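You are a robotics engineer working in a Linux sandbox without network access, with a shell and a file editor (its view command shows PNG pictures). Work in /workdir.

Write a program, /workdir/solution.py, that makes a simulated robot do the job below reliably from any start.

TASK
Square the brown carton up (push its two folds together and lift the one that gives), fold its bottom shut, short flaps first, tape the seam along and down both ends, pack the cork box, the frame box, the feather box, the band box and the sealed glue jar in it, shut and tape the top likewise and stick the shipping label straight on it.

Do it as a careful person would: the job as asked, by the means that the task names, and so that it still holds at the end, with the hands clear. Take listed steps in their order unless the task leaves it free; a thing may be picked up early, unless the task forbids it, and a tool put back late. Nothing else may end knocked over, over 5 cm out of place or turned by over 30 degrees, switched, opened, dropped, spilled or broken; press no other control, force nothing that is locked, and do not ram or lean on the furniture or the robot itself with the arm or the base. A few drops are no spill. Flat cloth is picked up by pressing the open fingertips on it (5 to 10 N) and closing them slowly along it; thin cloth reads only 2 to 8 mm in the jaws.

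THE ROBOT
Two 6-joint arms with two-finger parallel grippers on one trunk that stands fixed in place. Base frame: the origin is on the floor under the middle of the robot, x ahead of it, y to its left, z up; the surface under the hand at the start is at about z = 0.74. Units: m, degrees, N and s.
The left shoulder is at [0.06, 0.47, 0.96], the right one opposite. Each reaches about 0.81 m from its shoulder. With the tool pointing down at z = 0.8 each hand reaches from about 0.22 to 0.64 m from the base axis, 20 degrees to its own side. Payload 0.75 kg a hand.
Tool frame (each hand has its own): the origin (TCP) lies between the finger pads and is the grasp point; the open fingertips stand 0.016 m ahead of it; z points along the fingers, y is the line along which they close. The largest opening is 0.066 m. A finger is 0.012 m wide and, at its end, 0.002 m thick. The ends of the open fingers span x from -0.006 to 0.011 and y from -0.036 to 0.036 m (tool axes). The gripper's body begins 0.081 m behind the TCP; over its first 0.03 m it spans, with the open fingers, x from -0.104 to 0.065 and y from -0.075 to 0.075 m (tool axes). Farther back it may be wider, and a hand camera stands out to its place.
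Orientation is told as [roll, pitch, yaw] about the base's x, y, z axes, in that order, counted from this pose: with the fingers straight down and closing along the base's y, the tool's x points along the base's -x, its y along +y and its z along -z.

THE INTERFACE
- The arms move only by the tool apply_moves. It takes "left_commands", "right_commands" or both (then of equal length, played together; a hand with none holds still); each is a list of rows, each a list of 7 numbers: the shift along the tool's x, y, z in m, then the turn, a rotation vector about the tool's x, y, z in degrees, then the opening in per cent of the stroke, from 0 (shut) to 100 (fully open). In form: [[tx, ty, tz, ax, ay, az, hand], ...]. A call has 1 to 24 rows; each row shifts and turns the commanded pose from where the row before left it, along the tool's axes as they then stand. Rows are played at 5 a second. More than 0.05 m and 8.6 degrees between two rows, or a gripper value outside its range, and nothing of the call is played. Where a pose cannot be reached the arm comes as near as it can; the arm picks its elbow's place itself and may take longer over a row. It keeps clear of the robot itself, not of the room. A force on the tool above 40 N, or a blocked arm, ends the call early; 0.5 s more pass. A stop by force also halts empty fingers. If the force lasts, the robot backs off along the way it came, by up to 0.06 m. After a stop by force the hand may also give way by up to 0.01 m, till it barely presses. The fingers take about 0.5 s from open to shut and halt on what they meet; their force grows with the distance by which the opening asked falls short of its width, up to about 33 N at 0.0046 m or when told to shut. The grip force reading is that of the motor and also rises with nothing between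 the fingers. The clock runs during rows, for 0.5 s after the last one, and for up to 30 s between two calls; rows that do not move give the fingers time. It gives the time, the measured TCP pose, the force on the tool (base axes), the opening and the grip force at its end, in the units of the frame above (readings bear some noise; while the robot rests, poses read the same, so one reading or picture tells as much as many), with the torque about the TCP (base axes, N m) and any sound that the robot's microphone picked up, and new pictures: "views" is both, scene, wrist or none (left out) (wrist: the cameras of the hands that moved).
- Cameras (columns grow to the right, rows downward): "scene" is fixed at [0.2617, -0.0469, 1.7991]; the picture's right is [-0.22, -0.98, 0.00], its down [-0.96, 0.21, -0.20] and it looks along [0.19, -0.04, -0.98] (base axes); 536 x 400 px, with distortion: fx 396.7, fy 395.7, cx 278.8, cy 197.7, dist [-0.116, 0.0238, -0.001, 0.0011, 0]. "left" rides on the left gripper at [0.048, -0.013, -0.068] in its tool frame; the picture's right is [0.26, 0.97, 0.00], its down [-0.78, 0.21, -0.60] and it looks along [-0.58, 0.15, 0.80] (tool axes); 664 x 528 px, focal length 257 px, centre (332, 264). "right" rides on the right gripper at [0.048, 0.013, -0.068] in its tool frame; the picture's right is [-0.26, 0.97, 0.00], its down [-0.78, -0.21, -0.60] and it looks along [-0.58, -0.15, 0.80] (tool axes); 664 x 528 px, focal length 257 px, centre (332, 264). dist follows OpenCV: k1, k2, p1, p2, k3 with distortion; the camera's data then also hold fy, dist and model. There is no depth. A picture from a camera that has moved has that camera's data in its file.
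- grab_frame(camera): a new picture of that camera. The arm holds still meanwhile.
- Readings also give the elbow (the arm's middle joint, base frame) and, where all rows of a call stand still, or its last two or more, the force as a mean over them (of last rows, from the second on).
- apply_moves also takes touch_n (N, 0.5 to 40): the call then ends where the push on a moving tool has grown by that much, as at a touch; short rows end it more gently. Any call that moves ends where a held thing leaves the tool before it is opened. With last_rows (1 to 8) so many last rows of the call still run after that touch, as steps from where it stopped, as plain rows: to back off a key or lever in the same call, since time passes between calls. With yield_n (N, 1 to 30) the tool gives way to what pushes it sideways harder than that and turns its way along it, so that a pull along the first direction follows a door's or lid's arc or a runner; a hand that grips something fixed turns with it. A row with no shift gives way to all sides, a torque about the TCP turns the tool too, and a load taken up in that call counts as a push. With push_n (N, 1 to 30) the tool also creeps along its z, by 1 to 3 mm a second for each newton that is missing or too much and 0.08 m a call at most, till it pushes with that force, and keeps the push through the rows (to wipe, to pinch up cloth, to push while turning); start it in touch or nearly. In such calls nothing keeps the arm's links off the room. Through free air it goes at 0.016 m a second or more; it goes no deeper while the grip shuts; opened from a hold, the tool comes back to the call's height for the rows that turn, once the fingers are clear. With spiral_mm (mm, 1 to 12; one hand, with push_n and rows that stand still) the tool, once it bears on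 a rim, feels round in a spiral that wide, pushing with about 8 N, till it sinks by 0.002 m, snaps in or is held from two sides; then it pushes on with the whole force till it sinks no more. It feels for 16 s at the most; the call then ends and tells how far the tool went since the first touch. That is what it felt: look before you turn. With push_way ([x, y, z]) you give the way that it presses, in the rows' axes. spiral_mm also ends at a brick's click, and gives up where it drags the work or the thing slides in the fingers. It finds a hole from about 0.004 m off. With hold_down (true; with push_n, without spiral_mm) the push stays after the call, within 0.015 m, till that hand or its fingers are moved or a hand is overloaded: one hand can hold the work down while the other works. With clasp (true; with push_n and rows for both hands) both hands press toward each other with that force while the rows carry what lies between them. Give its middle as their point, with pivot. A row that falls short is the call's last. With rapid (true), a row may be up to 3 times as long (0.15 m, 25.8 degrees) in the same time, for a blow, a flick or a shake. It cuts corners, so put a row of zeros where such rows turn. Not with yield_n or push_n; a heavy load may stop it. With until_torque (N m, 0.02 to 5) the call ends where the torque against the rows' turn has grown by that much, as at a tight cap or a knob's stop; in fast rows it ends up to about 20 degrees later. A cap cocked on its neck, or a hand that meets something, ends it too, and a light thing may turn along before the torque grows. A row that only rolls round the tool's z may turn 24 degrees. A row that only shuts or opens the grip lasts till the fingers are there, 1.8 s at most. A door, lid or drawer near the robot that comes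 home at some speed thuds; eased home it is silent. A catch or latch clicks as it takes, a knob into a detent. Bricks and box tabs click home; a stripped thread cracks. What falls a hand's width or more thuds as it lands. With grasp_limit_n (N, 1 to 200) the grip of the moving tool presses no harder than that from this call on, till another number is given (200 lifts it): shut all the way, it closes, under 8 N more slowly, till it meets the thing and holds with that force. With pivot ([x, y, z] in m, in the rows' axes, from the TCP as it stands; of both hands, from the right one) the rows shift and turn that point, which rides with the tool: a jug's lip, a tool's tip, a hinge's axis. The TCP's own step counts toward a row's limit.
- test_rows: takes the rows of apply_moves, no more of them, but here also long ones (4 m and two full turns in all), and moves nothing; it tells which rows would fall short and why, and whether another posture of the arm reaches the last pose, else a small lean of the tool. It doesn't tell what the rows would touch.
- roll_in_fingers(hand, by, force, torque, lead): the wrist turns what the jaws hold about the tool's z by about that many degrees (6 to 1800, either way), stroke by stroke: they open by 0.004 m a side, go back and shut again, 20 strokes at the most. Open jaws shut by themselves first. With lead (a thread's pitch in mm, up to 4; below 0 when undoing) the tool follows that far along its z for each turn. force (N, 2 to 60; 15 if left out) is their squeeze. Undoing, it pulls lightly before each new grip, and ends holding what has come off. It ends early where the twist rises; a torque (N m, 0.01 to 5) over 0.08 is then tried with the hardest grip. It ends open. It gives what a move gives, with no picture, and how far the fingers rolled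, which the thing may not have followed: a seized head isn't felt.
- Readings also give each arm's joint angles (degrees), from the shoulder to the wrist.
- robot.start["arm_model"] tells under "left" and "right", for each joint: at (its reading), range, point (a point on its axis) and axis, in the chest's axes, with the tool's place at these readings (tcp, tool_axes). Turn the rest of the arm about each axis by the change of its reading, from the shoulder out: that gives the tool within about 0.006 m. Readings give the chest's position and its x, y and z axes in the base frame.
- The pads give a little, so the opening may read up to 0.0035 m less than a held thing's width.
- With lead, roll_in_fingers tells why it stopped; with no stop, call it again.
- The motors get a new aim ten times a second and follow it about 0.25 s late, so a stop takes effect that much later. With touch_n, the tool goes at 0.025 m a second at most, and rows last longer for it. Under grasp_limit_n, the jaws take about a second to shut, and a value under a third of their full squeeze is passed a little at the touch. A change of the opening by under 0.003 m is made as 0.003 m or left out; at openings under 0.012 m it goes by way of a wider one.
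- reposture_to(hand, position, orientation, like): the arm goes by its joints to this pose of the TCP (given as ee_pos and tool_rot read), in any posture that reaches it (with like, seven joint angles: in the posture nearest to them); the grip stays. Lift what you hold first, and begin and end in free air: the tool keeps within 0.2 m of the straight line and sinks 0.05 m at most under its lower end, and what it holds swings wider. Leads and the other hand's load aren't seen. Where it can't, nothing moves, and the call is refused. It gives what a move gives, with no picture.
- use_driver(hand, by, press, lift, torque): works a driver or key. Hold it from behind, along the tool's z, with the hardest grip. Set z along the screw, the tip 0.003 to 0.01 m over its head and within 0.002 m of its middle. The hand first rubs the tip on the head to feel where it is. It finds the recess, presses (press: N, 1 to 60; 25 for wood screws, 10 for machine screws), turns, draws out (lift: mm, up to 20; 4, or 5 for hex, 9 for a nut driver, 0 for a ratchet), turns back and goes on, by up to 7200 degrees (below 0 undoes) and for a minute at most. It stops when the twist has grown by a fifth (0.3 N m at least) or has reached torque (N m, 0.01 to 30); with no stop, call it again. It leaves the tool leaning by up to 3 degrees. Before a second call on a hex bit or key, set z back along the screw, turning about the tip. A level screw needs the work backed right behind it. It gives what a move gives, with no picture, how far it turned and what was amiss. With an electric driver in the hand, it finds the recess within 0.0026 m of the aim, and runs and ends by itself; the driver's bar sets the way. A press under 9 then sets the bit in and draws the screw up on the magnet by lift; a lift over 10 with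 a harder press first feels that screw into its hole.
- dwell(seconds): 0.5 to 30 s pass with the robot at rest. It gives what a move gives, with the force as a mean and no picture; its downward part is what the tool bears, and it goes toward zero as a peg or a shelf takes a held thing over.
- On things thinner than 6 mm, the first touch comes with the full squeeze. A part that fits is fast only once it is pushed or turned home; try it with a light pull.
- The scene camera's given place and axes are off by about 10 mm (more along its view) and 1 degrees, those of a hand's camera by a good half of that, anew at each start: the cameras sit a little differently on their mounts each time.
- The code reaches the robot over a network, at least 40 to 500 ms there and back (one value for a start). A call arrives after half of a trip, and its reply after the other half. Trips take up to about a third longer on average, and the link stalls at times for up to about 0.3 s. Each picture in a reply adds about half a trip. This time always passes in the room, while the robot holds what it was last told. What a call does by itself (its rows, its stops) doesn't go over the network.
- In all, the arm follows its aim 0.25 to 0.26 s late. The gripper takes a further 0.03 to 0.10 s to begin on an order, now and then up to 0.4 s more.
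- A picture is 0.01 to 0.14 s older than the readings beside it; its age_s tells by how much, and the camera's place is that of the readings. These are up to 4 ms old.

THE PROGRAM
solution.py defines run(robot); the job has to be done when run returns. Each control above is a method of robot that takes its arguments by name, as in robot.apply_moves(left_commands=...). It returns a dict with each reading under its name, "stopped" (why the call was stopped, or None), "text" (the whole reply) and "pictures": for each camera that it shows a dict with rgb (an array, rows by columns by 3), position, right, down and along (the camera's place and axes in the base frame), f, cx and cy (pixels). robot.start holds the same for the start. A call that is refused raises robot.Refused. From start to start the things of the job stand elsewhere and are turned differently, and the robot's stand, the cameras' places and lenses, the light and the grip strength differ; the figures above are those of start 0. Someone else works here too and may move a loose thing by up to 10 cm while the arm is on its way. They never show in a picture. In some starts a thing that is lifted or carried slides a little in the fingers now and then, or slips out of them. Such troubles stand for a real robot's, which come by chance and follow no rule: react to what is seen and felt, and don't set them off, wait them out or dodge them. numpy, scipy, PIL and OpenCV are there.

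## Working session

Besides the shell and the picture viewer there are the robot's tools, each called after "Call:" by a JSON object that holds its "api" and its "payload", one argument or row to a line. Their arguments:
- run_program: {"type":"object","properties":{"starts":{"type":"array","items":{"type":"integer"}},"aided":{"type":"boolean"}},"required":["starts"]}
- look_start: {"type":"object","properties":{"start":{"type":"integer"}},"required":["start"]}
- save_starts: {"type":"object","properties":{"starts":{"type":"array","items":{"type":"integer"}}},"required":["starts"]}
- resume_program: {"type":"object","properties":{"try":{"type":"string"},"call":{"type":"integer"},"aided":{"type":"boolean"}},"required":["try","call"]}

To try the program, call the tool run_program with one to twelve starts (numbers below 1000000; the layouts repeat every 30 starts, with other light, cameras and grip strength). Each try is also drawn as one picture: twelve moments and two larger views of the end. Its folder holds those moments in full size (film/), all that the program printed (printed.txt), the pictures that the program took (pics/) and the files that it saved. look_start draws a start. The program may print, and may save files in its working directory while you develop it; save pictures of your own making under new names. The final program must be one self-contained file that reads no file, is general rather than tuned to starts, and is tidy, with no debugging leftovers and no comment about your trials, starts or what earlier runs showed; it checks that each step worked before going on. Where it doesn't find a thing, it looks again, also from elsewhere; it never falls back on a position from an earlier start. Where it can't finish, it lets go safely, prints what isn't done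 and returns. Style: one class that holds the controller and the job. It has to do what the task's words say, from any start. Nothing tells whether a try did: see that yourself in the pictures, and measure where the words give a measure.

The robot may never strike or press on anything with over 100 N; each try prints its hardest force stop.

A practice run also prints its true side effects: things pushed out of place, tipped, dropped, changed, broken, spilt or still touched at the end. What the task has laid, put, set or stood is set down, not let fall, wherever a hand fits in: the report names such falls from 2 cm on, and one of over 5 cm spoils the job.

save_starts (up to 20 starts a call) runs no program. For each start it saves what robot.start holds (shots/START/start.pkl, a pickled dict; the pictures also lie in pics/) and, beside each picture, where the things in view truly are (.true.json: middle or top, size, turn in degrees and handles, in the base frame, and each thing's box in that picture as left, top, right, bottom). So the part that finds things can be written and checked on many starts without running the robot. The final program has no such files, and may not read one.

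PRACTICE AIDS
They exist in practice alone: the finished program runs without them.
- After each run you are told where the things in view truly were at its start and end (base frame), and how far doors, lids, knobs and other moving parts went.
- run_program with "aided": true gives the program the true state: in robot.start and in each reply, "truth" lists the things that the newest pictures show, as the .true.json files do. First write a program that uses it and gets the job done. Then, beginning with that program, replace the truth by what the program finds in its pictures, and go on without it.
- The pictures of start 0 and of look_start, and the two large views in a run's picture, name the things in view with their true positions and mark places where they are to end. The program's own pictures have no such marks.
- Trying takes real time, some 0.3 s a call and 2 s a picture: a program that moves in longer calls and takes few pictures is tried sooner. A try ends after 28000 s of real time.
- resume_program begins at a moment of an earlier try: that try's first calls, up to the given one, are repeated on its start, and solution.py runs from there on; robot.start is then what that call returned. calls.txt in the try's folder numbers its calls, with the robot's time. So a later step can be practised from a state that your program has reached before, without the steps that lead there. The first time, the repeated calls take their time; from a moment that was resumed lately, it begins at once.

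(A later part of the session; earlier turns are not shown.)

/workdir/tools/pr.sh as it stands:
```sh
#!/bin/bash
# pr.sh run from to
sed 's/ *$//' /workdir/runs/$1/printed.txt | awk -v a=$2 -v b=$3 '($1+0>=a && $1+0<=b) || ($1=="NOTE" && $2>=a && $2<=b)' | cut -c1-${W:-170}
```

```bash
cd /workdir && cat src/74_shut.py
```

```text
    # ------------------------------------------------------------------ folding an end shut

    def on_flap(self, k, fold, radius, attitude, along=0.0, beside=0.0):
        """Fingertips on the outside of a flap; the attitude is in the carton's frame."""
        spot = apply(flap_frame(self.bends[0], k, fold), (along, -BOARD / 2, radius))
        return self.place[CARTON] @ tip_at(spot, attitude, beside)

    def fold_short_flap(self, hand, opening):
        """Folds a short flap in and pinches it to its wall, so that it springs back no higher than level.

        The other hand holds its long flap; pushing close to that one keeps the walls from racking.
        """
        def at(inward, height, lean, tilt, roll):
            spot = np.interp(inward, (0.027, 0.052), (0.065, 0.08 * sin(lean))), inward, height
            attitude = turn(X, max(tilt, 3 + 100 * min(height, 0.06))) @ turn(Y, 180 - lean) @ turn(Z, roll)
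            return self.flap(k, 0) @ tip_at(spot, attitude, cos(roll) * STROKE / 2 * Y)

        def path(*hold):
            arc = [(0.06 * sin(fold), 0.06 * cos(fold)) for fold in range(-15, 61, 5)]
            down = np.linspace((0.052, 0.03), (0.048, -0.03 + 0.03 * sin(hold[1])), 10)
            return [at(*place, *hold) for place in ((-0.018, 0.1), (-0.017, 0.085), (-0.016, 0.07), *arc, *down)]

        k, other = SHORT_FLAP[hand], OTHER[hand]
        self.park(hand)
        self.take_flap(other, self.flap_grasp(other, 0.06, self.place[CARTON], []), STANDING)
        before, self.bends[1 + k] = self.bends[1 + k], 120
        hold = self.best(hand, itertools.product((20, 12, 28), (0, 7, 14), (0, 180)), lambda *hold: path(*hold)[::4],
                         lambda lean, tilt, roll: 0.3 * tilt, opening=STROKE)
        self.bends[1 + k] = before
        self.move(hand, path(*hold)[0], STROKE)
        self.see(CARTON, ('scene', hand), STANDING)
        *way, deep = path(*hold)
        self.play({hand: way[:13]})
        self.trace('short')
        self.play({hand: [*way[13:], deep]})
        for gap in np.linspace(STROKE, opening, 4)[1:]:
            self.opening[hand] = gap
            self.go(hand, deep @ shift(cos(hold[2]) * (gap / 2 - 0.018) * Y), 0.003)
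        self.wait(5)
        self.trace('pinch')
        self.opening[hand] = 0.05
        self.play({hand: [*line(self.goal(hand), deep, 0.008), *way[:-10:-1], way[-15], at(0.008, 0.08, *hold)]})
        self.bends[1 + k] = 90
        self.leave_flap(other)
        views = self.look('scene', *HANDS)
        self.find(CARTON, views, STANDING)
        self.see_fold(k, views)

    def see_fold(self, k, views):
        """Finds how far a short flap is folded: where its rim lies on the sharpest contrast."""
        half = WIDTH / 2 - 0.002
        rim = np.vstack([np.linspace((-half, -BOARD / 2, FLAP), (half, -BOARD / 2, FLAP), 40),
                         *(np.linspace((x, -BOARD / 2, 0.025), (x, -BOARD / 2, FLAP), 14) for x in (-half, half))])
        outward = 0.002 * np.repeat([Z, -X, X], [40, 14, 14], axis=0)
        screens = np.delete(self.place[CARTON] @ self.body(CARTON), 3 * k + 1, 0)
        scores = np.zeros(116)
        for view in views:
            card = tinted(view, 'card')
            for fold in range(len(scores)):
                points = apply(self.flap(k, fold), [rim - outward, rim + outward])
                pixels = project(view, points)
                inside, outside = sample(view['rgb'], pixels).astype(float)
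                contrast = np.minimum(norm(inside - outside) / 40, 1) * sample(card, pixels)[0]
                scores[fold] += (contrast - 0.2)[in_sight(view, points[0], screens)].sum()
        scores = np.convolve(scores, np.hanning(9) / 4, 'same')
        self.bends[1 + k] = scores.argmax() if scores.max() > 30 else 0
        self.trace('fold %d score %d k%d' % (self.bends[1 + k], scores.max(), k))

    def view_ends(self):
        """Views of the standing carton from above and from both its ends."""
        for hand, side in SIDE.items():
            self.aim_camera(hand, apply(self.place[CARTON], (side * END, 0, 0.03)), WORK_YAW - 90 - 90 * side, 40)
        return self.look('scene', *HANDS)

    def see_long_flaps(self):
        """Finds how the long flaps stand; one that leans in shows less of its outline, so it has to fit better."""
        views = self.view_ends()
        self.find(CARTON, views, STANDING)
        for k in (1, 3, 1):
            fits = []
            for fold in (self.bends[k], -30, 0, 25, 50):
                self.bends[k] = fold
                fits.append(self.fit(CARTON, views, self.place[CARTON], STANDING))
            _, self.place[CARTON], self.bends = max(fits, key=lambda found: found[0] - 0.0009 * found[2][k])

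    def clear_long_flaps(self):
        """Bends long flaps that lean inward out of the way again."""
        if self.bends[[1, 3]].max() > -2:
            pose = self.place[CARTON]
            grasps = {}
            for hand in (RIGHT, LEFT):
                grasps[hand] = self.flap_grasp(hand, 0.07, pose, [(90, 0), (90, -25), (90, -50)])
                self.take_flap(hand, grasps[hand], STANDING)
            self.spread_flaps(pose, grasps, -50)
            self.set_down(pose, grasps[RIGHT])

    def fold_short_flaps(self):
        """Folds the short flaps till they stay level: any higher, they wedge under the long ones."""
        self.see(CARTON, ('scene', RIGHT), STANDING)
        for opening, hand in itertools.product((0.02, 0.017, 0.014), HANDS):
            if self.bends[1 + SHORT_FLAP[hand]] < 85:
                self.shift_carton()
                self.clear_long_flaps()
                self.fold_short_flap(hand, opening)
        if self.bends[[2, 4]].min() < 80:
            raise RuntimeError('the short flaps do not stay down')

    def fold_long_flaps(self):
        """Each hand folds a long flap while the other one steadies the carton; the left one then holds both down."""
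        def left(fold, radius, along, side, outer=0):
            attitude = pointing(180, 57, 90 - 90 * side)
            return self.on_flap(0, fold, radius, attitude, along, outer * side * STROKE / 2 * Y)

        def right(side, slope):
            return [self.on_flap(2, fold, np.interp(fold, (30, 90), (0.062, 0.052)), pointing(-90, slope, 90 * side),
                                 0, side * STROKE / 2 * Y) for fold in np.linspace(near, 90, 24)]

        for _ in range(4):
            self.shift_carton()
            far, near = self.bends[1], self.bends[3] - 20
            side, = self.best(LEFT, zip((1, -1)),
                              lambda side: [left(far, 0.1, 0.035, side), left(90, 0.044, 0.055, side, 1)],
                              skip=(CARTON, RIGHT))
            hold = self.best(RIGHT, itertools.product((1, -1), (52, 56, 60, 64)), right,
                             lambda side, slope: 0.3 * slope, skip=(CARTON, LEFT), enough=8)
            self.move(RIGHT, right(*hold)[0], STROKE)
            self.move(LEFT, left(far, 0.1, 0.035, side), 0.045)
            if self.see(CARTON, spread=STANDING) < 0.01:
                break
        self.go(LEFT, left(self.bends[1], 0.05, 0.01, side), 0.015)
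        self.go(LEFT, left(0, 0.03, 0.005, side), 0.006)
        self.grip(LEFT, 0)
        self.bends[[2, 4]] = 79  # If the long flap jams, the short ones have to go lower.
        self.play({RIGHT: right(*hold)})
        self.press(RIGHT, -10 * Z - 3 * self.place[CARTON][:3, 1])
        self.trace('near')
        if self.lag(RIGHT)[2] > 0.01:
            raise RuntimeError('the near long flap does not go down')
        self.grip(LEFT, 0.026)
        self.go(LEFT, left(0, 0.05, 0.055, side), 0.015)
        self.opening[LEFT] = STROKE
        self.go(LEFT, left(-5, 0.062, 0.055, side, 1), 0.01)
        self.play({LEFT: [left(fold, np.interp(fold, (40, 90), (0.062, 0.044)), 0.055, side, 1)
                          for fold in np.linspace(-5, 90, 22)]})
        self.press(LEFT, -18 * Z)
        self.press(RIGHT, 0 * Z)
        self.go_by(RIGHT, 0.05 * (Z + self.place[CARTON][:3, 1]))
        ajar, self.bends[1:5] = self.bends.copy(), 90
        if self.lag(LEFT)[2] > 0.008 or self.see(CARTON) > 0.025:
            self.bends = ajar
            raise RuntimeError('the far long flap does not go down')

    # ------------------------------------------------------------------ taping

    def gun_twist(self, pose, limit):
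        """The least turn of the lying gun about its handle with which the right wrist can hold it."""
        def twisted(angle):
            return shift(GUN_GRASP[:3, 3]) @ turn(Z, angle) @ shift(-GUN_GRASP[:3, 3])

        def path(angle):
            return [raised(pose @ twisted(angle) @ GUN_GRASP, height) for height in (0, 0.04, 0.08)]

        return twisted(*self.best(RIGHT, zip(range(-limit, limit + 1, 3)), path, lambda angle: 0.6 * abs(angle),
                                  opening=STROKE, skip=(GUN, TABLE), enough=limit - 4))

    def fetch_gun(self):
        """Lifts a fallen gun lightly by the end of its handle, so that it hangs, and lays it down right side up."""
        def lifting(lean, slope, roll):
            level = pointing(bearing(here[:3, 0]), 90, roll)
            grasp = (shift(apply(here, HANDLE_END) - 0.003 * Z) @ turn(here[:3, 0], lean)
                     @ pointing(bearing(here[:3, 0]), slope, roll))
            return [grasp, raised(grasp, 0.1), shift((0.46, -0.44, self.table + 0.32)) @ level]

        def laying(angle):
            point = apply(target @ shift(NOSE) @ turn(Y, angle), HANDLE_END - NOSE)
            return shift(point) @ pointing(GUN_YAW, 80, hold[2] + 180 * (here[2, 2] < 0))

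        here, target = self.place[GUN], shift((*GUN_SPOT, self.table + RESTING[GUN])) @ turn(Z, GUN_YAW)
        hold = self.best(RIGHT, itertools.product(range(-30, 31, 10), range(45, 136, 15), (0, 180)), lifting,
                         lambda lean, slope, roll: 0.3 * abs(lean) + 0.05 * abs(slope - 80),
                         opening=STROKE, skip=[GUN])
        grasp, *way = lifting(*hold)
        if not self.pick(RIGHT, GUN, np.linalg.solve(here, grasp), 0.022 + 0.0003 * abs(hold[0]), 8):
            return
        for pose in way:
            self.go(RIGHT, pose, 0.012, 4)
        self.held[RIGHT] = GUN, axes(Z, way[-1][:3, :3].T @ here[:3, 1]) @ turn(Y, -90) @ shift(-HANDLE_END)
        self.trace('hang', GUN)
        self.move(RIGHT, raised(laying(90), 0.04))
        self.go(RIGHT, laying(90), 0.008)
        self.play({RIGHT: [laying(angle) for angle in np.linspace(88, 0, 40)]})
        self.let_go(RIGHT)
        self.place[GUN] = target
        self.go_by(RIGHT, 0.1 * Z)
        self.see(GUN, ('scene', RIGHT))

    def ready_gun(self):
        """Sees to it that the gun lies as the right hand can take it."""
        for _ in range(4):
            grasps = self.place[GUN] @ shift(GUN_GRASP[:3, 3]) @ turn(Z, np.arange(-12, 13, 3)) @ pointing(0, 50, 180)
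            if GUN not in self.fallen or self.margins(RIGHT, grasps, (GUN, TABLE)).max() > 3:
                return
            self.fetch_gun()
        raise RuntimeError('the tape gun lies out of reach')

    def take_gun(self):
        """Takes the gun up with its nose on the table at first: held level, its weight twists it in the fingers."""
        def rise(swing, drag):
            poses = [lying @ shift(NOSE - drag * part * X) @ turn(Z, swing * part) @ turn(Y, 40 * part)
                     @ shift(-NOSE) @ GUN_GRASP for part in np.linspace(0, 1, 14)]
            return poses + line(poses[-1], raised(poses[-1], 0.05), count=5)

        for _ in range(5):
            if self.pick(RIGHT, GUN, self.gun_twist(self.place[GUN], 12) @ GUN_GRASP, 0.022, 200):
                break
        else:
            raise RuntimeError('the tape gun cannot be picked up')
        if self.gun_rest is None:
            self.gun_rest = self.place[GUN]
        self.fallen.pop(GUN, None)
        self.held[RIGHT] = GUN, np.linalg.inv(GUN_GRASP)
        lying = self.goal(RIGHT) @ np.linalg.inv(GUN_GRASP)
        way = self.best(RIGHT, itertools.product((0, 12, -12, 24, -24), (0.04, 0.1)), lambda *way: rise(*way)[3:],
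                        lambda swing, drag: 0.1 * abs(swing) + 30 * drag, skip=[TABLE])
        self.play({RIGHT: rise(*way)})

    def put_gun_back(self):
        """Lays the gun where it was; if it droops in the fingers, the table levels it."""
        pose = self.gun_rest @ self.gun_twist(self.gun_rest, 18)
        self.move(RIGHT, raised(pose @ GUN_GRASP, 0.1))
        self.check_grip(RIGHT, 'scene', RIGHT)
        slid = (np.linalg.inv(self.held[RIGHT][1]) - GUN_GRASP)[:3, 3]
        self.held[RIGHT] = GUN, np.linalg.inv(shift(slid) @ GUN_GRASP)
        self.lower(RIGHT, pose)
        self.gun_rest = None

    def roller_at(self, along, height, lean):
        """The tool pose that has the roller over the seam, at a height above the shut end."""
        gun = shift((along, 0, FACE + height)) @ turn(Y, 90 + lean) @ turn(X, -90)
        return self.holding_at(RIGHT, self.place[CARTON] @ gun)

    def hold_top(self, along, across, azimuths, opening=0.0, slopes=(45, 55)):
        """The left hand bears on the shut carton, pointing the first of some ways if it can."""
        def pose(azimuth, slope):
            return self.place[CARTON] @ tip_at((along, across, FACE), pointing(azimuth, slope))

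        target = pose(*self.best(LEFT, itertools.product(azimuths, slopes), lambda *hold: [pose(*hold)],
                                 lambda azimuth, slope: 0.2 * (abs(azimuth - azimuths[0]) + slope), opening=opening))
        self.move(LEFT, raised(target, 0.025 + opening / 2), opening)
        self.go(LEFT, target, 0.005)
        self.press(LEFT, -20 * Z)

    def press_tape(self, force):
        """Presses the roller on an end wall, harder till the tape is heard to take; tells whether it was."""
        self.sounds = []
        for gain in (1, 1.25, 1.5):
            if 'rip' not in self.sounds:
                self.press(RIGHT, gain * force, 10)
        return 'rip' in self.sounds

    def sight_gun(self):
        """Sees, looking along the seam, how the gun has swung in the fingers."""
        self.check_grip(RIGHT, 'scene', LEFT)
        if norm(apply(self.held[RIGHT][1], GUN_GRASP[:3, 3])) > 0.015:
            raise RuntimeError('the tape gun has slid in the fingers')

    def tape_far_end(self):
        """Starts the strip on the far end wall and rolls it up to the edge."""
        for lean in (-5, 10, -15):
            self.move(RIGHT, self.roller_at(-ON_WALL - 0.025, 0.03, lean))
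            self.sight_gun()
            self.see(CARTON)
            along = self.place[CARTON][:3, 0]
            self.touch(RIGHT, self.roller_at(-ON_WALL, -0.044, -15), along)
            self.trace('wall', GUN)
            if self.press_tape(12 * along):
                break
            self.go(RIGHT, self.roller_at(-ON_WALL - 0.025, -0.044, -15), 0.005, force=0 * Z)
        else:
            raise RuntimeError('the tape does not take on the end wall')
        self.go(RIGHT, self.roller_at(-ON_WALL, -0.002, -15), 0.003)
        self.go(RIGHT, self.roller_at(-ON_WALL, 0.004, -15), 0.0015, force=0 * Z)
        self.go(RIGHT, self.roller_at(-ON_WALL, 0.025, 0), 0.004)

    def tape_seam(self):
        """Rolls the strip along the seam; the left hand holds the flaps shut till the tape does."""
        along, across = self.place[CARTON][:3, :2].T
        self.sounds = []
        for start, push in ((-0.097, 16), (-0.08, 20)):
            if 'rip' not in self.sounds:
                self.press(RIGHT, 0 * Z, 2)
                self.go(RIGHT, self.roller_at(start, 0.024, 6), 0.004)
                self.check_grip(RIGHT, 'scene', LEFT)
                for height in (0.02, ROLLER):
                    self.go(RIGHT, self.roller_at(start, height, 6), 0.004)
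                self.press(RIGHT, -push * Z, 10)
                self.trace('top', GUN)
                self.go(RIGHT, self.roller_at(-0.04, ROLLER, 6), 0.005)
                self.trace('top', GUN)
        self.press(LEFT, 0 * Z)
        self.go_by(LEFT, 0.03 * (Z + along))
        self.go_by(LEFT, -0.2 * across)
        self.go(RIGHT, self.roller_at(0.08, ROLLER, 10), 0.006)
        self.hold_top(0, -0.066, (125, 140, 110))
        self.trace('edge')
        self.go(RIGHT, self.roller_at(0.101, ROLLER, 10), 0.003, force=-9 * Z)
        self.press(RIGHT, 0 * Z)

    def tape_near_end(self):
        """Rolls the strip down the near end wall and tips the gun to cut it."""
        along = self.place[CARTON][:3, 0]
        self.play({RIGHT: [self.roller_at(*place) for place in
                           np.linspace((0.101, ROLLER + 0.002, 10), (ON_WALL + 0.012, ROLLER + 0.005, 61), 15)]})
        for height in (-0.016, -0.024):  # Any higher, the roller catches on the wall's edge.
            self.go(RIGHT, self.roller_at(ON_WALL + 0.008, height + 0.001, 61), 0.004, force=0 * Z)
            self.trim(RIGHT)
            self.go(RIGHT, self.roller_at(ON_WALL, height, 61), 0.003)
            self.press_tape(-10 * along)
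            self.trace('near', GUN)
            self.go(RIGHT, self.roller_at(ON_WALL, -0.049, 61), 0.003)
            if self.lag(RIGHT)[2] < 0.01:
                break
        for lean in range(37, 15, -5):
            if self.sounds[-1:] != ['snap']:
                self.go(RIGHT, self.roller_at(ON_WALL, -0.049, lean), swing=3)
        self.go(RIGHT, shift(0.03 * along) @ self.goal(RIGHT), 0.015, force=0 * Z)
        self.go_by(RIGHT, 0.08 * Z)

    def lay_tape(self):
        self.tape_far_end()
        self.tape_seam()
        self.tape_near_end()
        self.strip_laid = True

    def taped_share(self, views, start, end):
        """The share of a stretch of the seam, carried on down the end walls, that is redder than the card beside it."""
        along, across = np.meshgrid(np.arange(start, end, 0.002), np.outer((0.007, 0.012, 0.034, 0.039), (1, -1)))
        spots = np.stack([np.clip(along, -END, END), across, FACE - np.maximum(np.abs(along) - END, 0)], -1)
        outward = self.place[CARTON][:3, :3] @ (Z if start * end < 0 else np.sign(end) * X)
        points, votes = apply(self.place[CARTON], spots), [False]
        for view in views:
            seen = in_sight(view, points.reshape(-1, 3), self.obstacles([CARTON])).reshape(along.shape)
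            seen &= unit(view['pose'][:3, 3] - points) @ outward > 0.35
            hue = sample(hsv(view), project(view, points))[..., 0]
            votes += list(cv2.blur(hue[4:] - hue[:4], (3, 1)).mean(0)[seen.all(0)] > 2)
        return np.mean(votes)

    def inspect_tape(self):
        """Checks that the flaps stay shut and that the tape runs along the seam and down both ends."""
        views = self.view_ends()
        if not self.find(CARTON, views, STANDING):
            raise RuntimeError('the flaps do not stay shut')
        stretches = ((-END - 0.034, -END - 0.008), (-END, END), (END + 0.008, END + 0.034))
        shares = [self.taped_share(views, *stretch) for stretch in stretches]
        self.trace('tape %s %s' % (np.round(shares, 2), self.bends.round()))
        self.bends[1:5] = 90
        if min(shares) < 0.6:
            raise RuntimeError('the tape does not run all the way')

    def seal(self):
        """Folds the long flaps down and tapes the seam."""
        if not self.strip_laid:
            self.ready_gun()
            if self.bends[[1, 3]].max() < 40 and self.bends[[2, 4]].min() < 80:
                self.fold_short_flaps()
            if self.bends[[1, 3]].min() < 40:
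                self.fold_long_flaps()
            else:
                self.bends[1:5] = 90
                self.hold_top(0.055, 0, (180, 165, 150), STROKE)
            if not self.holds(GUN):
                self.take_gun()
            self.lay_tape()
            self.stand_back(LEFT)
            self.put_gun_back()
        self.strip_laid = False
        self.inspect_tape()
```

```bash
cd /workdir && W=210 tools/pr.sh 112_start43 655 760 | head -60
```

```text
  657 pinch at 383,-134,794/-41 nz90 err 7,4,0/1.8 sq 88(93) rb90 bb90 rt146 ft-27 lt92 l e-5,-4,-0 F2,-2,-2 r e-3,6,1 F-10,-2,6
  661 fold 88 score 56 k3 at 383,-135,794/-41 nz90 err -3,1,-0/-0.4 sq 88(92) rb90 lb90 ft-28 rt87 lt92 bt-28 l e-1,-0,-4 F1,-0,-5 r e-2,1,-3 F-10,-5,-2
  666 see carto sh0.86 x2 d25 at 391,-113,794/-43 nz90 err -3,1,0/-0.8 sq 88(93) bb90 fb90 ft-28 bt-29 lt92 rt87
  670 see carto sh0.77 x1 d2 at 391,-113,794/-43 nz90 err -2,1,-1/-0.5 sq 88(92) bb90 rb90 bt-29 rt87 lt92 ft-28
  678 see carto sh0.81 x1 d2 at 393,-132,794/-37 nz90 err -2,1,-0/-0.3 sq 88(92) bb90 bt-29 rt87 lt92 ft-28
  682 see carto sh0.65 x1 d7 at 394,-131,802/-38 nz83 err 2,3,-7/-0.6 sq 88(91) bb90 bt-39 ft-26 lt92 rt87
  NOTE 686 stopped in row 24 (right hand): the force on the tool passed its limit at 40 N (the readings are from after the stop); the commanded pose is now the measured on
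  686 MISHAP seal:2058 fold_long_flaps:1825 play:658 send:677 at 429,-142,794/-35 nz90 err -33,13,1/-3.0 sq 88(91) bb90 rb90 bt4 ft19 lt92 rt87 l e0,0,0 F-2,4,1 r e0,0,0 F-4,-3,7
  718 see carto sh0.83 x1 d1 at 479,-103,794/-39 nz90 err -2,-0,0/-0.5 sq 88(92) bb90 bt3 rt87 lt92 ft3
  726 see carto sh0.81 x1 d1 at 393,-131,794/-37 nz90 err -3,0,-1/-0.5 sq 88(92) bb90 bt4 rt87 lt92 ft3
  730 see carto sh0.85 x1 d1 at 393,-131,794/-37 nz90 err -2,1,-1/-0.3 sq 88(93) bb90 bt4 ft3 lt92 rt87
  735 near at 396,-129,793/-37 nz90 err -5,-1,-1/-0.4 sq 88(93) bb90 rb90 bt90 rt90 lt92 l e3,-1,4 F1,-3,8 r e1,1,-1 F3,2,6
  743 see carto sh0.87 x1 d3 at 396,-129,793/-37 nz90 err -3,1,-0/-0.5 sq 88(93) lt92 bt90 ft90 rt91
  745 see tape  sh0.83 x1 d1 err -3,0,-0/-1
  748 see tape  sh0.73 x1 d0 err -3,-0,-0/-1
  755 grip 0.57 [-3.  0.  4. -1. -1.  0.] err -3,-1,-0/5 tilt89 l e-2,-3,3 F2,-10,23 r e0,1,-3 F-9,-3,-6
  756 see carto sh0.88 x1 d1 at 396,-129,793/-37 nz90 err -3,3,-0/-0.7 sq 88(93) lt92 bt90 ft90 rt91
  759 wall err -2,-1,1/1 tilt91 l e-2,-3,3 F3,-9,24 r e4,0,1 F12,-0,-6
```

```bash
cd /workdir && sed -n '678,688p' runs/112_start43/calls.txt | cut -c1-200; cat tools/pic.py | head -30; python3 tools/pic.py 112_start43:678s 112_start43:682s 112_start43:682l 112_start43:682r 2>&1 | tail -3
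```

```text
678 1611.2 s apply_moves
679 1615.5 s apply_moves
680 1621.0 s apply_moves
681 1622.2 s apply_moves
682 1623.0 s apply_moves
683 1625.3 s apply_moves
684 1626.8 s apply_moves
685 1628.2 s apply_moves
686 1633.9 s apply_moves
687 1636.0 s apply_moves
688 1641.5 s apply_moves
"""pic.py run:call[cams]... : logged views (cams: letters of s,l,r); env S = height"""
import sys; sys.path.insert(0,'/workdir/tools')
from vis import *
import re
S=int(os.environ.get('S',300)); ims=[]; logs={}
for a in sys.argv[1:]:
    if ':' in a: run,a=a.split(':')
    n,c=re.match(r'(\d+)(\w*)',a).groups(); L=logs[run]=logs.get(run) or Log(run)
    for i,v in enumerate(L.V):
        if v['n']==int(n) and v['camera'][0] in (c or 'slr'):
            im=L.view(i)['rgb']
            if v['camera']=='scene' and not os.environ.get('WIDE'): im=im[100:320,170:445]
            ims.append(cv2.resize(im,(S*5//4,S),interpolation=cv2.INTER_AREA if len(im)>S else cv2.INTER_CUBIC))
sheet(ims,min(len(ims),int(os.environ.get('C',1500//(S*5//4)))))
```

View /workdir/tmp/a.png

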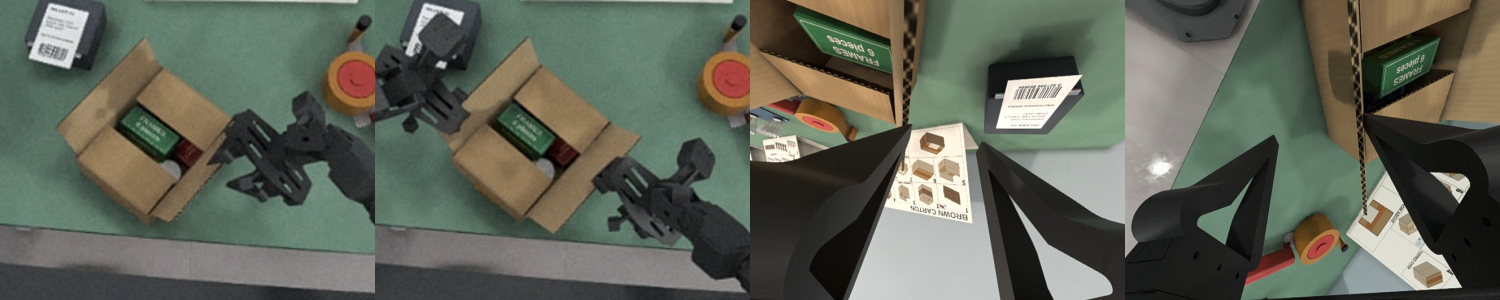

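```bash
cd /workdir && cat src/20_shapes.py
```

```text
def block(centre, size):
    """A box, as the matrix that maps the cube from -1 to 1 onto it."""
    return shift(centre) @ np.diag([*np.divide(size, 2), 1])


def drum(centre, radius, height, count=8):
    """An upright cylinder made of boxes."""
    slab = block((0, 0, 0), (2 * radius, 2 * radius * np.tan(np.pi / 2 / count), height))
    return shift(centre) @ turn(Z, np.arange(count) * 180 / count) @ slab


def edge_points(boxes, spacing):
    """Points along the edges of boxes: for each its box, its place in the cube and its edge's axis."""
    index, places, along = [], [], []
    for k, axis in itertools.product(range(len(boxes)), range(3)):
        count = int(np.ceil(2 * norm(boxes[k, :3, axis]) / spacing))
        grid = np.meshgrid((2 * np.arange(count) + 1) / count - 1, (-1, 1), (-1, 1))
        places.append(np.roll(np.reshape(grid, (3, -1)).T, axis, 1))
        index += [k] * 4 * count
        along += [axis] * 4 * count
    return np.array(index), np.c_[np.vstack(places), np.ones(len(index))], np.array(along)


def on_boxes(boxes, index, places):
    return np.einsum('nij,nj->ni', boxes[index, :3], places)


def wireframe(boxes, spacing=0.025):
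    """Evenly thinned points on the edges of boxes."""
    points = on_boxes(boxes, *edge_points(boxes, spacing / 3)[:2])
    points = points[np.argsort(-norm(points - points.mean(0)))]
    return points[np.unique(np.round(points / spacing), axis=0, return_index=True)[1]]


def distance(points, boxes):
    """Signed distance of each point from each box."""
    half = np.linalg.norm(boxes[:, :3, :3], axis=1)
    ways = boxes[:, :3, :3] / half[:, None]
    local = np.tensordot(points, ways, (-1, 1)) - np.einsum('ki,kij->kj', boxes[:, :3, 3], ways)
    beyond = np.abs(local) - half
    return norm(np.maximum(beyond, 0)) + np.minimum(beyond.max(-1), 0)


def cast(origin, rays, boxes):
    """How far each ray runs, in its own lengths, till it meets one of the boxes."""
    back = np.linalg.inv(boxes)
    start = back[:, :3, :3] @ origin + back[:, :3, 3]
    way = np.tensordot(rays, back[:, :3, :3], (-1, 2)) + 1e-12
    enter, leave = ((-np.sign(way) - start) / way).max(-1), ((np.sign(way) - start) / way).min(-1)
    return np.where((enter < leave) & (enter > 0), enter, np.inf).min(-1)


def hand_spheres(opening):
    """Spheres (x, y, z, radius) that fill the fingers, their rail, the cameras and the wrist."""
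    finger = [(0.004, 0.004, 0.0, 0.009), (-0.009, 0.007, -0.001, 0.011), (-0.024, 0.01, -0.003, 0.015),
              (-0.044, 0.013, -0.008, 0.02), (-0.064, 0.013, -0.006, 0.01)]
    spheres = [(x, side * (opening / 2 + r), z, r) for z, r, *xs in finger for x in xs for side in (1, -1)]
    spheres += [(x, y, -0.092, 0.016) for y in np.linspace(-0.06, 0.06, 7) for x in (-0.01, 0.01)]
    spheres += [(0.05, 0, -0.082, 0.02), (-0.05, 0, -0.13, 0.018)]
    spheres += [(x, y, z, 0.02) for x, z in ((-0.1, -0.115), (-0.08, -0.128), (-0.105, -0.135))
                for y in (-0.008, 0.008)]
    return np.array(spheres + [(-0.008, 0, z, 0.036) for z in (-0.125, -0.16, -0.2)])


def arm_spheres(hand, q, carried):
    """Centres and radii of spheres round an arm and what it carries, for a stack of postures."""
    tool, elbow, wrist = forward(hand, q)
    centres = carried[:, :3] @ np.swapaxes(tool[:, :3, :3], 1, 2) + tool[:, None, :3, 3]
    links = [np.linspace(wrist, elbow, 8, axis=1), np.linspace(elbow, shoulder(hand), 6, axis=1)]
    return np.concatenate([centres, *links], 1), np.r_[carried[:, 3], np.full(14, 0.04)]


# What the arms stand on; the robot keeps them off it by their readings, not by their true places.
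STAND = block((0, 0, 0.796), (0.36, 1.2, 0.062))[None]

# Colours as ranges of hue, saturation and value, once the picture is balanced on the table's green.
TABLE_GREEN = vec(0.3825, 0.5, 0.435)
COLOURS = {
    'table': ((115, 175), (0.13, 0.34), (0.12, 9)),
    'card': ((25, 52), (0.27, 1), (0.1, 9)),
    'tape': ((22, 41), (0.54, 1), (0.1, 9)),
    'red': ((-15, 15), (0.35, 1), (0.1, 9)),
    'yellow': ((42, 62), (0.42, 1), (0.1, 9)),
    'green': ((120, 160), (0.35, 1), (0.08, 9)),
    'blue': ((200, 230), (0.36, 1), (0.1, 9)),
    'white': ((-180, 360), (-1, 0.12), (0.36, 9)),
    'pale': ((-180, 360), (-1, 0.18), (0.22, 9)),
}

# The things of the job, each in its own frame.
TABLE, CARTON, GUN, LABEL, FEEDER = 'table', 'carton', 'tape gun', 'shipping label', 'label feeder'
CORKS, FRAMES, FEATHERS, BANDS, JAR = 'cork box', 'frame box', 'feather box', 'band box', 'glue jar'
GOODS = {CORKS: ('blue', vec(0.084, 0.055, 0.027)), FRAMES: ('green', vec(0.095, 0.042, 0.04)),
         FEATHERS: ('yellow', vec(0.09, 0.05, 0.03)), BANDS: ('red', vec(0.06, 0.045, 0.029)),
         JAR: ('pale', vec(0.044, 0.044, 0.038))}
SIZES = {name: size for name, (_, size) in GOODS.items()}
SHAPES = {name: {colour: block((0, 0, 0), size)[None]} for name, (colour, size) in GOODS.items()}
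SHAPES[JAR] = {'pale': drum((0, 0, 0), 0.022, 0.038), 'white': drum(0.019 * Z, 0.022, 0.0004)}
SHAPES[LABEL] = {'white': block((0, 0, 0), (0.114, 0.076, 0.0004))[None]}
SHAPES[FEEDER] = {None: block((0.027, 0, -0.0385), (0.118, 0.12, 0.074))[None]}
# The gun's origin is the middle of its roller; x runs from the handle to the roller, y toward the roll.
SHAPES[GUN] = {
    'tape': drum((-0.107, 0.0595, 0), 0.0537, 0.049, 14),
    'red': np.array([block((-0.2305, 0.0315, 0), (0.129, 0.022, 0.028)),
                     block((-0.2305, 0.0315, 0), (0.129, 0.019, 0.031)),
                     *drum((-0.107, 0.0595, 0.024), 0.0367, 0.002, 10)]),
    None: np.array([block((-0.13, 0.044, -0.0275), (0.105, 0.057, 0.003)),
                    shift((-0.058, 0.033, -0.0275)) @ turn(Z, -43) @ block((0, 0, 0), (0.085, 0.032, 0.003)),
                    block((-0.03, 0.01, 0), (0.085, 0.045, 0.05))]),
}
RESTING = {GUN: 0.029, LABEL: 0.075, CARTON: 0.006, **{name: size[2] / 2 for name, size in SIZES.items()}}
# How else a thing may come to lie when it falls.
FALLEN = {GUN: (turn(X, 180), turn(Y, -22) @ turn(X, -90), turn(Y, 48) @ turn(X, -90), turn(Y, -6) @ turn(X, 90)),
          JAR: turn(Z, np.array([0, 180])) @ turn(X, 90), FRAMES: (turn(Y, 90),),
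          **dict.fromkeys((CORKS, FEATHERS, BANDS), (turn(X, 90), turn(Y, 90)))}
ROLLER, NOSE = 0.0125, vec(0.015, 0, -0.029)
GUN_GRASP = shift((-0.186, 0.0315, -0.009)) @ pointing(0, 50, 180)
HANDLE_END = vec(-0.262, 0.0315, 0)
GUN_SLIPS = (0, -0.015 * Z, 0.015 * X, -0.03 * Z, 0.03 * X, 0.02 * (X - Z), 0.05 * X)

# The carton's x runs along its length and its z toward the end that is being worked on.
LENGTH, WIDTH, BOARD, FLAP = 0.21, 0.15, 0.0035, 0.0755
LONG_HINGE, SHORT_HINGE = 0.0505, 0.047
END, FACE = LENGTH / 2 + BOARD, LONG_HINGE + BOARD / 2
ON_WALL = END + ROLLER
# The flaps that each hand works on.
LONG_FLAP, SHORT_FLAP = {LEFT: 0, RIGHT: 2}, {LEFT: 1, RIGHT: 3}

# Where both arms reach all sides of the carton.
WORK_SPOT, WORK_YAW = vec(0.39, -0.13), 143
# Where the right hand reaches into it both ways round, and each thing's place in it: x, y, layer and yaw.
PACKING_SPOT, PACKING_YAW = vec(0.38, -0.19), 100
SLOTS = {CORKS: (-0.032, -0.031, 0, 90), FEATHERS: (0.03, -0.029, 0, 90), BANDS: (-0.033, 0.049, 0, 0),
         JAR: (0.024, 0.05, 0, 0), FRAMES: (0, -0.024, 0.029, 90)}
# Where goods are put to be out of the way, and where the left hand leaves them for the right one.
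SIDING, HANDOVER = vec(0.38, 0.16), vec(0.36, 0.02)
# Where a fallen gun is laid to be taken anew.
GUN_SPOT, GUN_YAW = vec(0.56, -0.4), 35
# Azimuth, slope and roll with which the left hand fits between the table and the opening carton.
PIN_HOLDS = ((-15, 42, 70), (-25, 39, 60), (-20, 40, 50), (-30, 36, 50))
# The space over the flat carton, in its own frame, with what its opening takes beside it.
SHEET = block((-0.008, 0, 0), (0.385, 0.4, 0.262))


def wall_frame(skew, k):
    """The middle of a wall, with x along it and y inward; `skew` is the angle between the walls."""
    middle = (1 if k in (1, 2) else -1) * (LENGTH * X if k % 2 else WIDTH * heading(skew)) / 2
    return shift(middle) @ turn(Z, 180 * (k // 2) + skew * (k % 2)) @ shift(-BOARD / 2 * Y)


def flap_frame(skew, k, fold, end=1):
    """The middle of a flap's hinge, turned inward with the flap."""
    return wall_frame(skew, k) @ shift(end * (SHORT_HINGE if k % 2 else LONG_HINGE) * Z) @ turn(X, -end * fold)


def carton_panels(bends):
    """Walls and flaps; `bends` holds the angle between the walls, then the four upper and four lower folds."""
    panels = []
    for k, (span, hinge) in enumerate([(LENGTH, LONG_HINGE), (WIDTH, SHORT_HINGE)] * 2):
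        panels.append(wall_frame(bends[0], k) @ block((0, 0, 0), (span, BOARD, 2 * hinge)))
        for end, fold in ((1, bends[1 + k]), (-1, bends[5 + k])):
            panels.append(flap_frame(bends[0], k, fold, end) @ block(end * FLAP / 2 * Z, (span - 0.004, BOARD, FLAP)))
    return np.array(panels)


def edge_grasp(along, lean, roll, depth=0.03, tilt=0.0):
    """The tool on a flap's free edge, in the flap's frame; it leans along the flap and tilts outward from it."""
    return tip_at((along, 0, FLAP - depth), turn(X, tilt) @ turn(Y, 180 + lean) @ turn(Z, roll))


def before_edge(grasp):
    """Where the tool waits before it takes a flap."""
    tip = apply(grasp, FINGERTIP)
    return shift((tip[0], 0, FLAP + 0.016)) @ turn(X, 57 * grasp[1, 2]) @ shift(-tip) @ grasp


def label_grasp(swing, side):
    """The tool on the label's free end, swung round in the plane of the pads."""
    return tip_at((-0.045, 0, 0), pointing(0, 25, 90 * side) @ turn(Y, swing * side))


def drooping_label():
    """The label as it hangs from the fingers."""
    strips, end = [], shift(-0.045 * X) @ turn(Y, 25) @ shift(-0.012 * X)
    for bend in (0, 12, 6, 2):
        end = end @ turn(Y, bend) @ shift(0.0285 * X)
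        strips.append(end @ block(-0.014 * X, (0.029, 0.076, 0.0004)))
    return np.array(strips)


# In the fingers the label droops, and the gun shows the tape that runs from its roll round its roller.
HELD_SHAPES = {**SHAPES, LABEL: {'white': drooping_label()}, GUN: {
    'tape': np.array([*SHAPES[GUN]['tape'], *drum((0, 0, 0), ROLLER, 0.049, 4),
                      shift((-0.028, 0.051, 0)) @ turn(Z, -48.7) @ block((0, 0, 0), (0.114, 0.0004, 0.049))]),
    'red': SHAPES[GUN]['red'],
    None: SHAPES[GUN][None][:2],
}}
# The ways of the label's held end, off the feeder and on to the carton.
PEELING = ((0, 0, 0.006), (-0.02, 0, 0.012), (-0.04, 0, 0.03), (-0.06, 0, 0.11))
LAYING = ((0.023, 0, 0.1), (0.023, 0, 0.064), (0.012, 0, 0.045), (0.004, 0, 0.025), (0.001, 0, 0.012))

CELL = 0.005
GRID = np.stack(np.meshgrid(np.arange(0.15, 0.85, CELL), np.arange(-0.8, 0.55, CELL), 0, indexing='ij'), -1)[:, :, 0]
CORNERS = np.array(list(itertools.product((-1, 1), repeat=3)))
# How far a thing may be from where it is thought to be: shift, turn, then the carton's bends.
ON_TABLE = (0.03, 0.03, 0, 0, 0, 15)
LYING = (0.03, 0.03, 0.01, 0, 0, 15, 15, *[3] * 8)
STANDING = (0.03, 0.03, 0.001, 0, 0, 10, 3, 8, 3, 8, 3, *[1.5] * 4)
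INSIDE = (0.01, 0.01, 0.003, 3, 5, 10)
HANGING = (0.02, 0.02, 0.01, 4, 4, 8, 15, *[3] * 8)


def first(items):
    return items[0]
```

```bash
cd /workdir && cat src/76_pack.py src/78_label.py
```

```text
    # ------------------------------------------------------------------ turning over and packing

    def clasping(self, pose, slopes=(0, 0), gap=0.0):
        """Both hands at the carton's ends; only fingertips that meet them about level have any hold."""
        return {hand: pose @ tip_at((-side * (END + gap), 0.038, -0.025),
                                    axes(side * X, side * vec(0, -1, -0.3)) @ turn(Y, slope))
                for (hand, side), slope in zip(SIDE.items(), slopes)}

    def clasp(self, way, slopes, push):
        """Both hands clasp the upturned carton by its ends and lead it through poses."""
        def carry(poses, force):
            self.play(self.clasping(np.array(poses), slopes),
                      {hand: side * force * poses[-1][:3, 0] for hand, side in SIDE.items()})

        for hand, pose in self.clasping(self.place[CARTON], slopes, 0.03).items():
            self.move(hand, pose, 0.053, -SIDE[hand])
        if self.see(CARTON) > 0.015:
            return
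        start = self.place[CARTON]
        self.go_both(self.clasping(start, slopes, 0.012))
        self.trim(*HANDS)
        self.go_both(self.clasping(start, slopes), 0.003)
        carry([start] * 5, push)
        carry(line(raised(start, 0.006), way[0], 0.006, 2), push)
        self.trace('clasp')
        carry(way, push)
        carry([way[-1]] * 5, 0)
        self.place[CARTON] = way[-1]
        self.go_both(self.clasping(way[-1], slopes, 0.03), 0.006)
        self.see(CARTON)

    def tipped(self, spot, angle, lift=0.0):
        return raised(spot @ self.resting(turn(X, 180 - angle)), lift)

    def plan_tipping(self):
        """A spot where the hands can tip the carton clear of the gun and the feeder, and the room that they take."""
        plans = []
        for x, y, yaw in itertools.product((0.03, 0.01, -0.01), np.arange(-0.06, 0.07, 0.02), (0, -8, 8)):
            spot = shift((*(WORK_SPOT + (x, y)), 0)) @ turn(Z, yaw - 72)
            holds = [self.clasping(self.tipped(spot, angle), gap=gap)
                     for angle, gap in itertools.product((0, 45, 90), (0, 0.03))]
            margin = min(self.choose(hand, [[hold[hand] for hold in holds]], 0, 0.053, (CARTON, *HANDS, *GOODS),
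                                     -side, 10)[1] for hand, side in SIDE.items())
            room = [box for hold in holds for pose in hold.values() for box in self.hand_room(pose, 0.053)]
            room += [*self.work_room(), *self.tipped(spot, 90) @ self.body(CARTON)]
            cost = 50 * np.hypot(x - 0.03, y) + 0.2 * abs(yaw) + 3 * len(self.in_the_way(room))
            plans.append((cost - margin, spot, room))
        return min(plans, key=first)[1:]

    def tip_over(self):
        """Lays the upturned carton on its side, after turning it to where the hands can grip its ends squarely."""
        spot, room = self.plan_tipping()
        if self.in_the_way(room):
            self.make_room(room)
        if norm(between(self.place[CARTON], self.tipped(spot, 0))[3:]) > 6:
            self.clasp([self.tipped(spot, 0, lift) for lift in (0.006, 0.003, 0)], (10, 30), 16)
        else:
            self.clasp([*(self.tipped(spot, angle, min(0.006 + angle / 1000, 0.015)) for angle in range(0, 91, 3)),
                        *(self.tipped(spot, 90, lift) for lift in (0.011, 0.007, 0.003, 0))], (0, 0), 18)

    def turn_over(self):
        """Turns the carton the right way up in two quarter turns, and spreads its long flaps."""
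        if self.bends[1] > 45:
            self.place[CARTON] = self.place[CARTON] @ turn(Y, 180)
            self.bends = np.repeat([180 - self.bends[0], 0, 90], [1, 4, 4])
        self.park(*HANDS)
        self.review()
        for _ in range(6):
            if self.place[CARTON][2, 2] < -0.5:
                self.tip_over()
        if self.place[CARTON][2, 2] < -0.5:
            raise RuntimeError('the carton does not tip over')
        self.park(LEFT)
        pose, states = raised(self.standing(), 0.015), np.linspace((90, 0), (90, -58), 8)
        grasps = {RIGHT: self.stand_up(0, states), LEFT: self.flap_grasp(LEFT, 0.04, pose, states)}
        self.take_flap(LEFT, grasps[LEFT], HANGING)
        self.spread_flaps(pose, grasps, -58)
        self.set_down(self.standing(PACKING_SPOT, PACKING_YAW), grasps[RIGHT])
        if self.bends[[1, 3]].max() > -22:
            raise RuntimeError('the long flaps do not stay spread')

    def slot(self, name, height=0.0):
        """The pose of one of the goods at a height over its place in the carton; it leans so that the hand fits in."""
        x, y, layer, yaw = SLOTS[name]
        x, y = x * np.interp(height, (0.05, 0.09), (1, 0.3)), y * np.interp(height, (0.05, 0.09), (1, 0.8))
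        floor = BOARD / 2 - SHORT_HINGE + layer + SIZES[name][2] / 2
        return self.place[CARTON] @ shift((x, y, floor + height)) @ turn(Y, -170 * x) @ turn(Z, yaw)

    def packing_grasps(self, name):
        """The grasp with which the right hand gets one of the goods to its place, for each of its like sides."""
        _, y, _, yaw = SLOTS[name]
        azimuth = 90 * np.sign(y) - yaw

        def grasp(slope, depth, beyond):
            return tip_at((SIZES[name][2] / 2 - depth) * Z + beyond * heading(azimuth), pointing(azimuth, slope))

        beyonds = (0.002,) if name == JAR else (0.003, 0.009)
        hold = self.best(RIGHT, itertools.product((76, 72, 68, 64), (0.019, 0.016, 0.013), beyonds),
                         lambda *hold: [self.slot(name, up) @ grasp(*hold) for up in (0, 0.02, 0.05, 0.18)],
                         lambda slope, depth, beyond: 200 * (beyond - 2 * depth), skip=[name], opening=0.06, enough=7)
        return turn(Z, np.arange(0, 360, 20 if name == JAR else 180)) @ grasp(*hold)

    def stow(self, name):
        """Sets the held thing down in the carton."""
        self.move(RIGHT, self.holding_at(RIGHT, self.slot(name, 0.18)))
        self.see(CARTON, ('scene', RIGHT), STANDING)
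        self.go(RIGHT, self.holding_at(RIGHT, self.slot(name, 0.17)))
        self.go(RIGHT, self.holding_at(RIGHT, self.slot(name, 0.09)), 0.015)
        self.check_grip(RIGHT)
        self.trim(RIGHT)
        way = [self.holding_at(RIGHT, self.slot(name, height)) for height in np.linspace(0.09, 0, 19)]
        self.play({RIGHT: way})
        self.trace('down', name)
        if self.lag(RIGHT)[2] < 0.012:
            self.let_go(RIGHT, self.gap(RIGHT) + 0.009)
        self.play({RIGHT: way[::-1]})
        share = self.fit(name, self.look('scene', RIGHT), self.slot(name), INSIDE)[0]
        self.trace('fit %.2f' % share, name)
        self.go_by(RIGHT, 0.1 * Z)
        if self.holds(name) or share < 0.25:
            raise RuntimeError(f'the {name} has not got to its place in the carton')
        self.packed.append(name)

    def in_carton(self, name):
        return (np.abs(between(self.place[CARTON], self.place[name])[:2]) < (LENGTH / 2, WIDTH / 2)).all()

    def pack(self, name):
        """Packs one of the goods; one that the right hand cannot take as it lies is brought nearer first."""
        width = SIZES[name][0 if SLOTS[name][3] == 0 else 1]
        for _ in range(7):
            self.shift_carton(PACKING_SPOT, PACKING_YAW, 0.03)
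            self.review()
            grasps = self.packing_grasps(name)
            margins = self.margins(RIGHT, self.place[name] @ grasps, [name, LEFT])
            if margins.max() >= 3:
                self.park(LEFT)
                if self.pick(RIGHT, name, grasps[margins.argmax()], width):
                    self.held[RIGHT] = name, np.linalg.inv(grasps[0])
                    return self.stow(name)
            elif self.in_carton(name):
                return self.packed.append(name)
            elif not any(self.ferry(name, HANDOVER, [], onward) for onward in (grasps, None)):
                around = [block(self.place[name][:3, 3], (0.26, 0.26, 0.1))]
                if not any(self.ferry(other, SIDING, around) for other in self.in_the_way(around) if other != name):
                    break
        raise RuntimeError(f'the {name} cannot be taken to the carton')

    # ------------------------------------------------------------------ labelling

    def label_spot(self):
        """Where the label belongs: on the far flap, along the seam."""
        return self.place[CARTON] @ shift((0, -0.03, FACE)) @ turn(Z, 180)

    def plan_label(self):
        """The margin with which the left hand can take the label and lay it, and how it best holds it."""
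        holds = list(itertools.product((0, -15, 15, -30, 30, -45, -60), (1, -1)))
        paths = [[*(self.place[LABEL] @ shift(offset) @ label_grasp(*hold) for offset in PEELING),
                  *(self.label_spot() @ shift(offset) @ label_grasp(*hold) for offset in LAYING)] for hold in holds]
        costs = 0.12 * np.abs(holds).sum(1)
        plans = {bend: self.choose(LEFT, paths, costs, 0.033, (LABEL, FEEDER, RIGHT), bend, 10) for bend in (1, -1)}
        bend = max(plans, key=lambda bend: plans[bend][1] - costs[plans[bend][0]])
        return plans[bend][1], label_grasp(*holds[plans[bend][0]]), bend

    def pull_carton(self, length):
        """The right hand hooks over the shut carton's far edge and draws it nearer."""
        def hook(inward, height):
            return self.place[CARTON] @ tip_at((0, inward - WIDTH / 2 - 0.01, FACE + height), pointing(-90, 90))

        self.move(RIGHT, hook(-0.012, 0.03), STROKE)
        for place in ((-0.012, -0.022), (length, -0.022), (length - 0.012, -0.02), (length - 0.012, 0.06)):
            self.go(RIGHT, hook(*place), 0.006)
        self.place[CARTON] = self.place[CARTON] @ shift(length * Y)
        self.see(CARTON, ('scene', RIGHT))

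    def take_label(self):
        """Peels the label off its feeder by the end that stands out."""
        for _ in range(6):
            margin, grasp, bend = self.plan_label()
            if margin < 4 and self.place[CARTON][0, 3] > self.edges[0] + 0.06:
                self.pull_carton(0.03)
                continue
            self.park(RIGHT)
            self.move(LEFT, self.place[LABEL] @ shift((-0.03, 0, 0.04)) @ grasp, 0.033, bend)
            if self.see(LABEL, ('scene', LEFT)) < 0.01:
                break
        start, *way = (self.place[LABEL] @ shift(offset) @ grasp for offset in PEELING)
        self.go(LEFT, shift(-0.028 * self.place[LABEL][:3, 0]) @ start, 0.01)
        self.trim(LEFT)
        self.go(LEFT, start, 0.004)
        self.grip(LEFT, 0)
        self.trace('shut', LABEL)
        self.held[LEFT] = LABEL, np.linalg.inv(grasp)
        for pose in way:
            self.go(LEFT, pose, 0.005)

    def over_label(self, along, height, slope, roll):
        return self.label_spot() @ tip_at((along, 0, height + 0.003), pointing(180, slope, roll))

    def rubbing_hold(self, places, skip):
        """The slope and roll with which the right hand reaches places over the label."""
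        return self.best(RIGHT, itertools.product((52, 58, 64, 70, 76), (0, 180)),
                         lambda *hold: [self.over_label(*place, *hold) for place in places],
                         lambda slope, roll: max(slope - 64, 0), opening=0.058, skip=[skip])

    def lay_label(self):
        """Lays the label on the top, far end first, and presses it on before the left hand lets go."""
        self.see(CARTON, ('scene',))
        if not self.holds(LABEL):
            self.take_label()
        for _ in range(4):
            hold = self.rubbing_hold(((0.09, 0.08), (0.015, 0)), LEFT)
            self.move(LEFT, self.holding_at(LEFT, self.label_spot() @ shift(LAYING[0])), bend=None)
            self.move(RIGHT, self.over_label(0.09, 0.08, *hold), 0.058)
            if self.see(CARTON, ('scene', RIGHT)) < 0.01:
                break
        self.trim(LEFT)
        if not self.check_grip(LEFT, 'scene', RIGHT):
            del self.held[LEFT]
            raise RuntimeError('the label is not in the fingers')
        for offset in LAYING:
            self.go(LEFT, self.holding_at(LEFT, self.label_spot() @ shift(offset)), 0.005)
        for along in (0.045, 0.015):
            self.touch(RIGHT, self.over_label(along, 0, *hold), -Z)
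            self.press(RIGHT, -10 * Z)
            if along < 0.03:
                self.let_go(LEFT, 0.012)
                self.place[LABEL] = self.label_spot()
                self.go_by(LEFT, -0.03 * self.label_spot()[:3, 0], 0.005)
                self.go_by(LEFT, 0.06 * (Z - self.label_spot()[:3, 0]))
            self.go(RIGHT, self.over_label(along, 0.025, *hold), 0.008, force=0 * Z)
        self.trace('free', LABEL)

    def rub_label(self):
        """The right hand rubs the label down while the left one holds the carton."""
        self.hold_top(0.094, -0.03, (170, 150, 130), slopes=(33, 40))
        hold = self.rubbing_hold(((0.07, 0), (-0.055, 0)), LABEL)
        for opening in (0.058, 0.018):
            self.move(RIGHT, self.over_label(-0.05, 0.025, *hold), opening)
            self.touch(RIGHT, self.over_label(-0.05, 0, *hold), -Z)
            self.press(RIGHT, -11 * Z)
            self.go(RIGHT, self.over_label(0.062, 0, *hold), 0.004, force=6 * self.label_spot()[:3, 0] - 11 * Z)
            self.trace('rubbed', LABEL)
            self.go(RIGHT, self.over_label(0.05, 0.025, *hold), 0.008, force=0 * Z)
        self.stand_back(*HANDS)
        self.see(CARTON, ('scene',))
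        share, pose, _ = self.fit(LABEL, self.look('scene'), raised(self.label_spot(), 0.001), ON_TABLE)
        self.trace('label %.2f %s' % (share, between(self.label_spot(), pose)), LABEL)
        if share < 0.6 or abs(between(self.label_spot(), pose)[5]) > 6:
            raise RuntimeError('the label does not lie straight on the carton')
```

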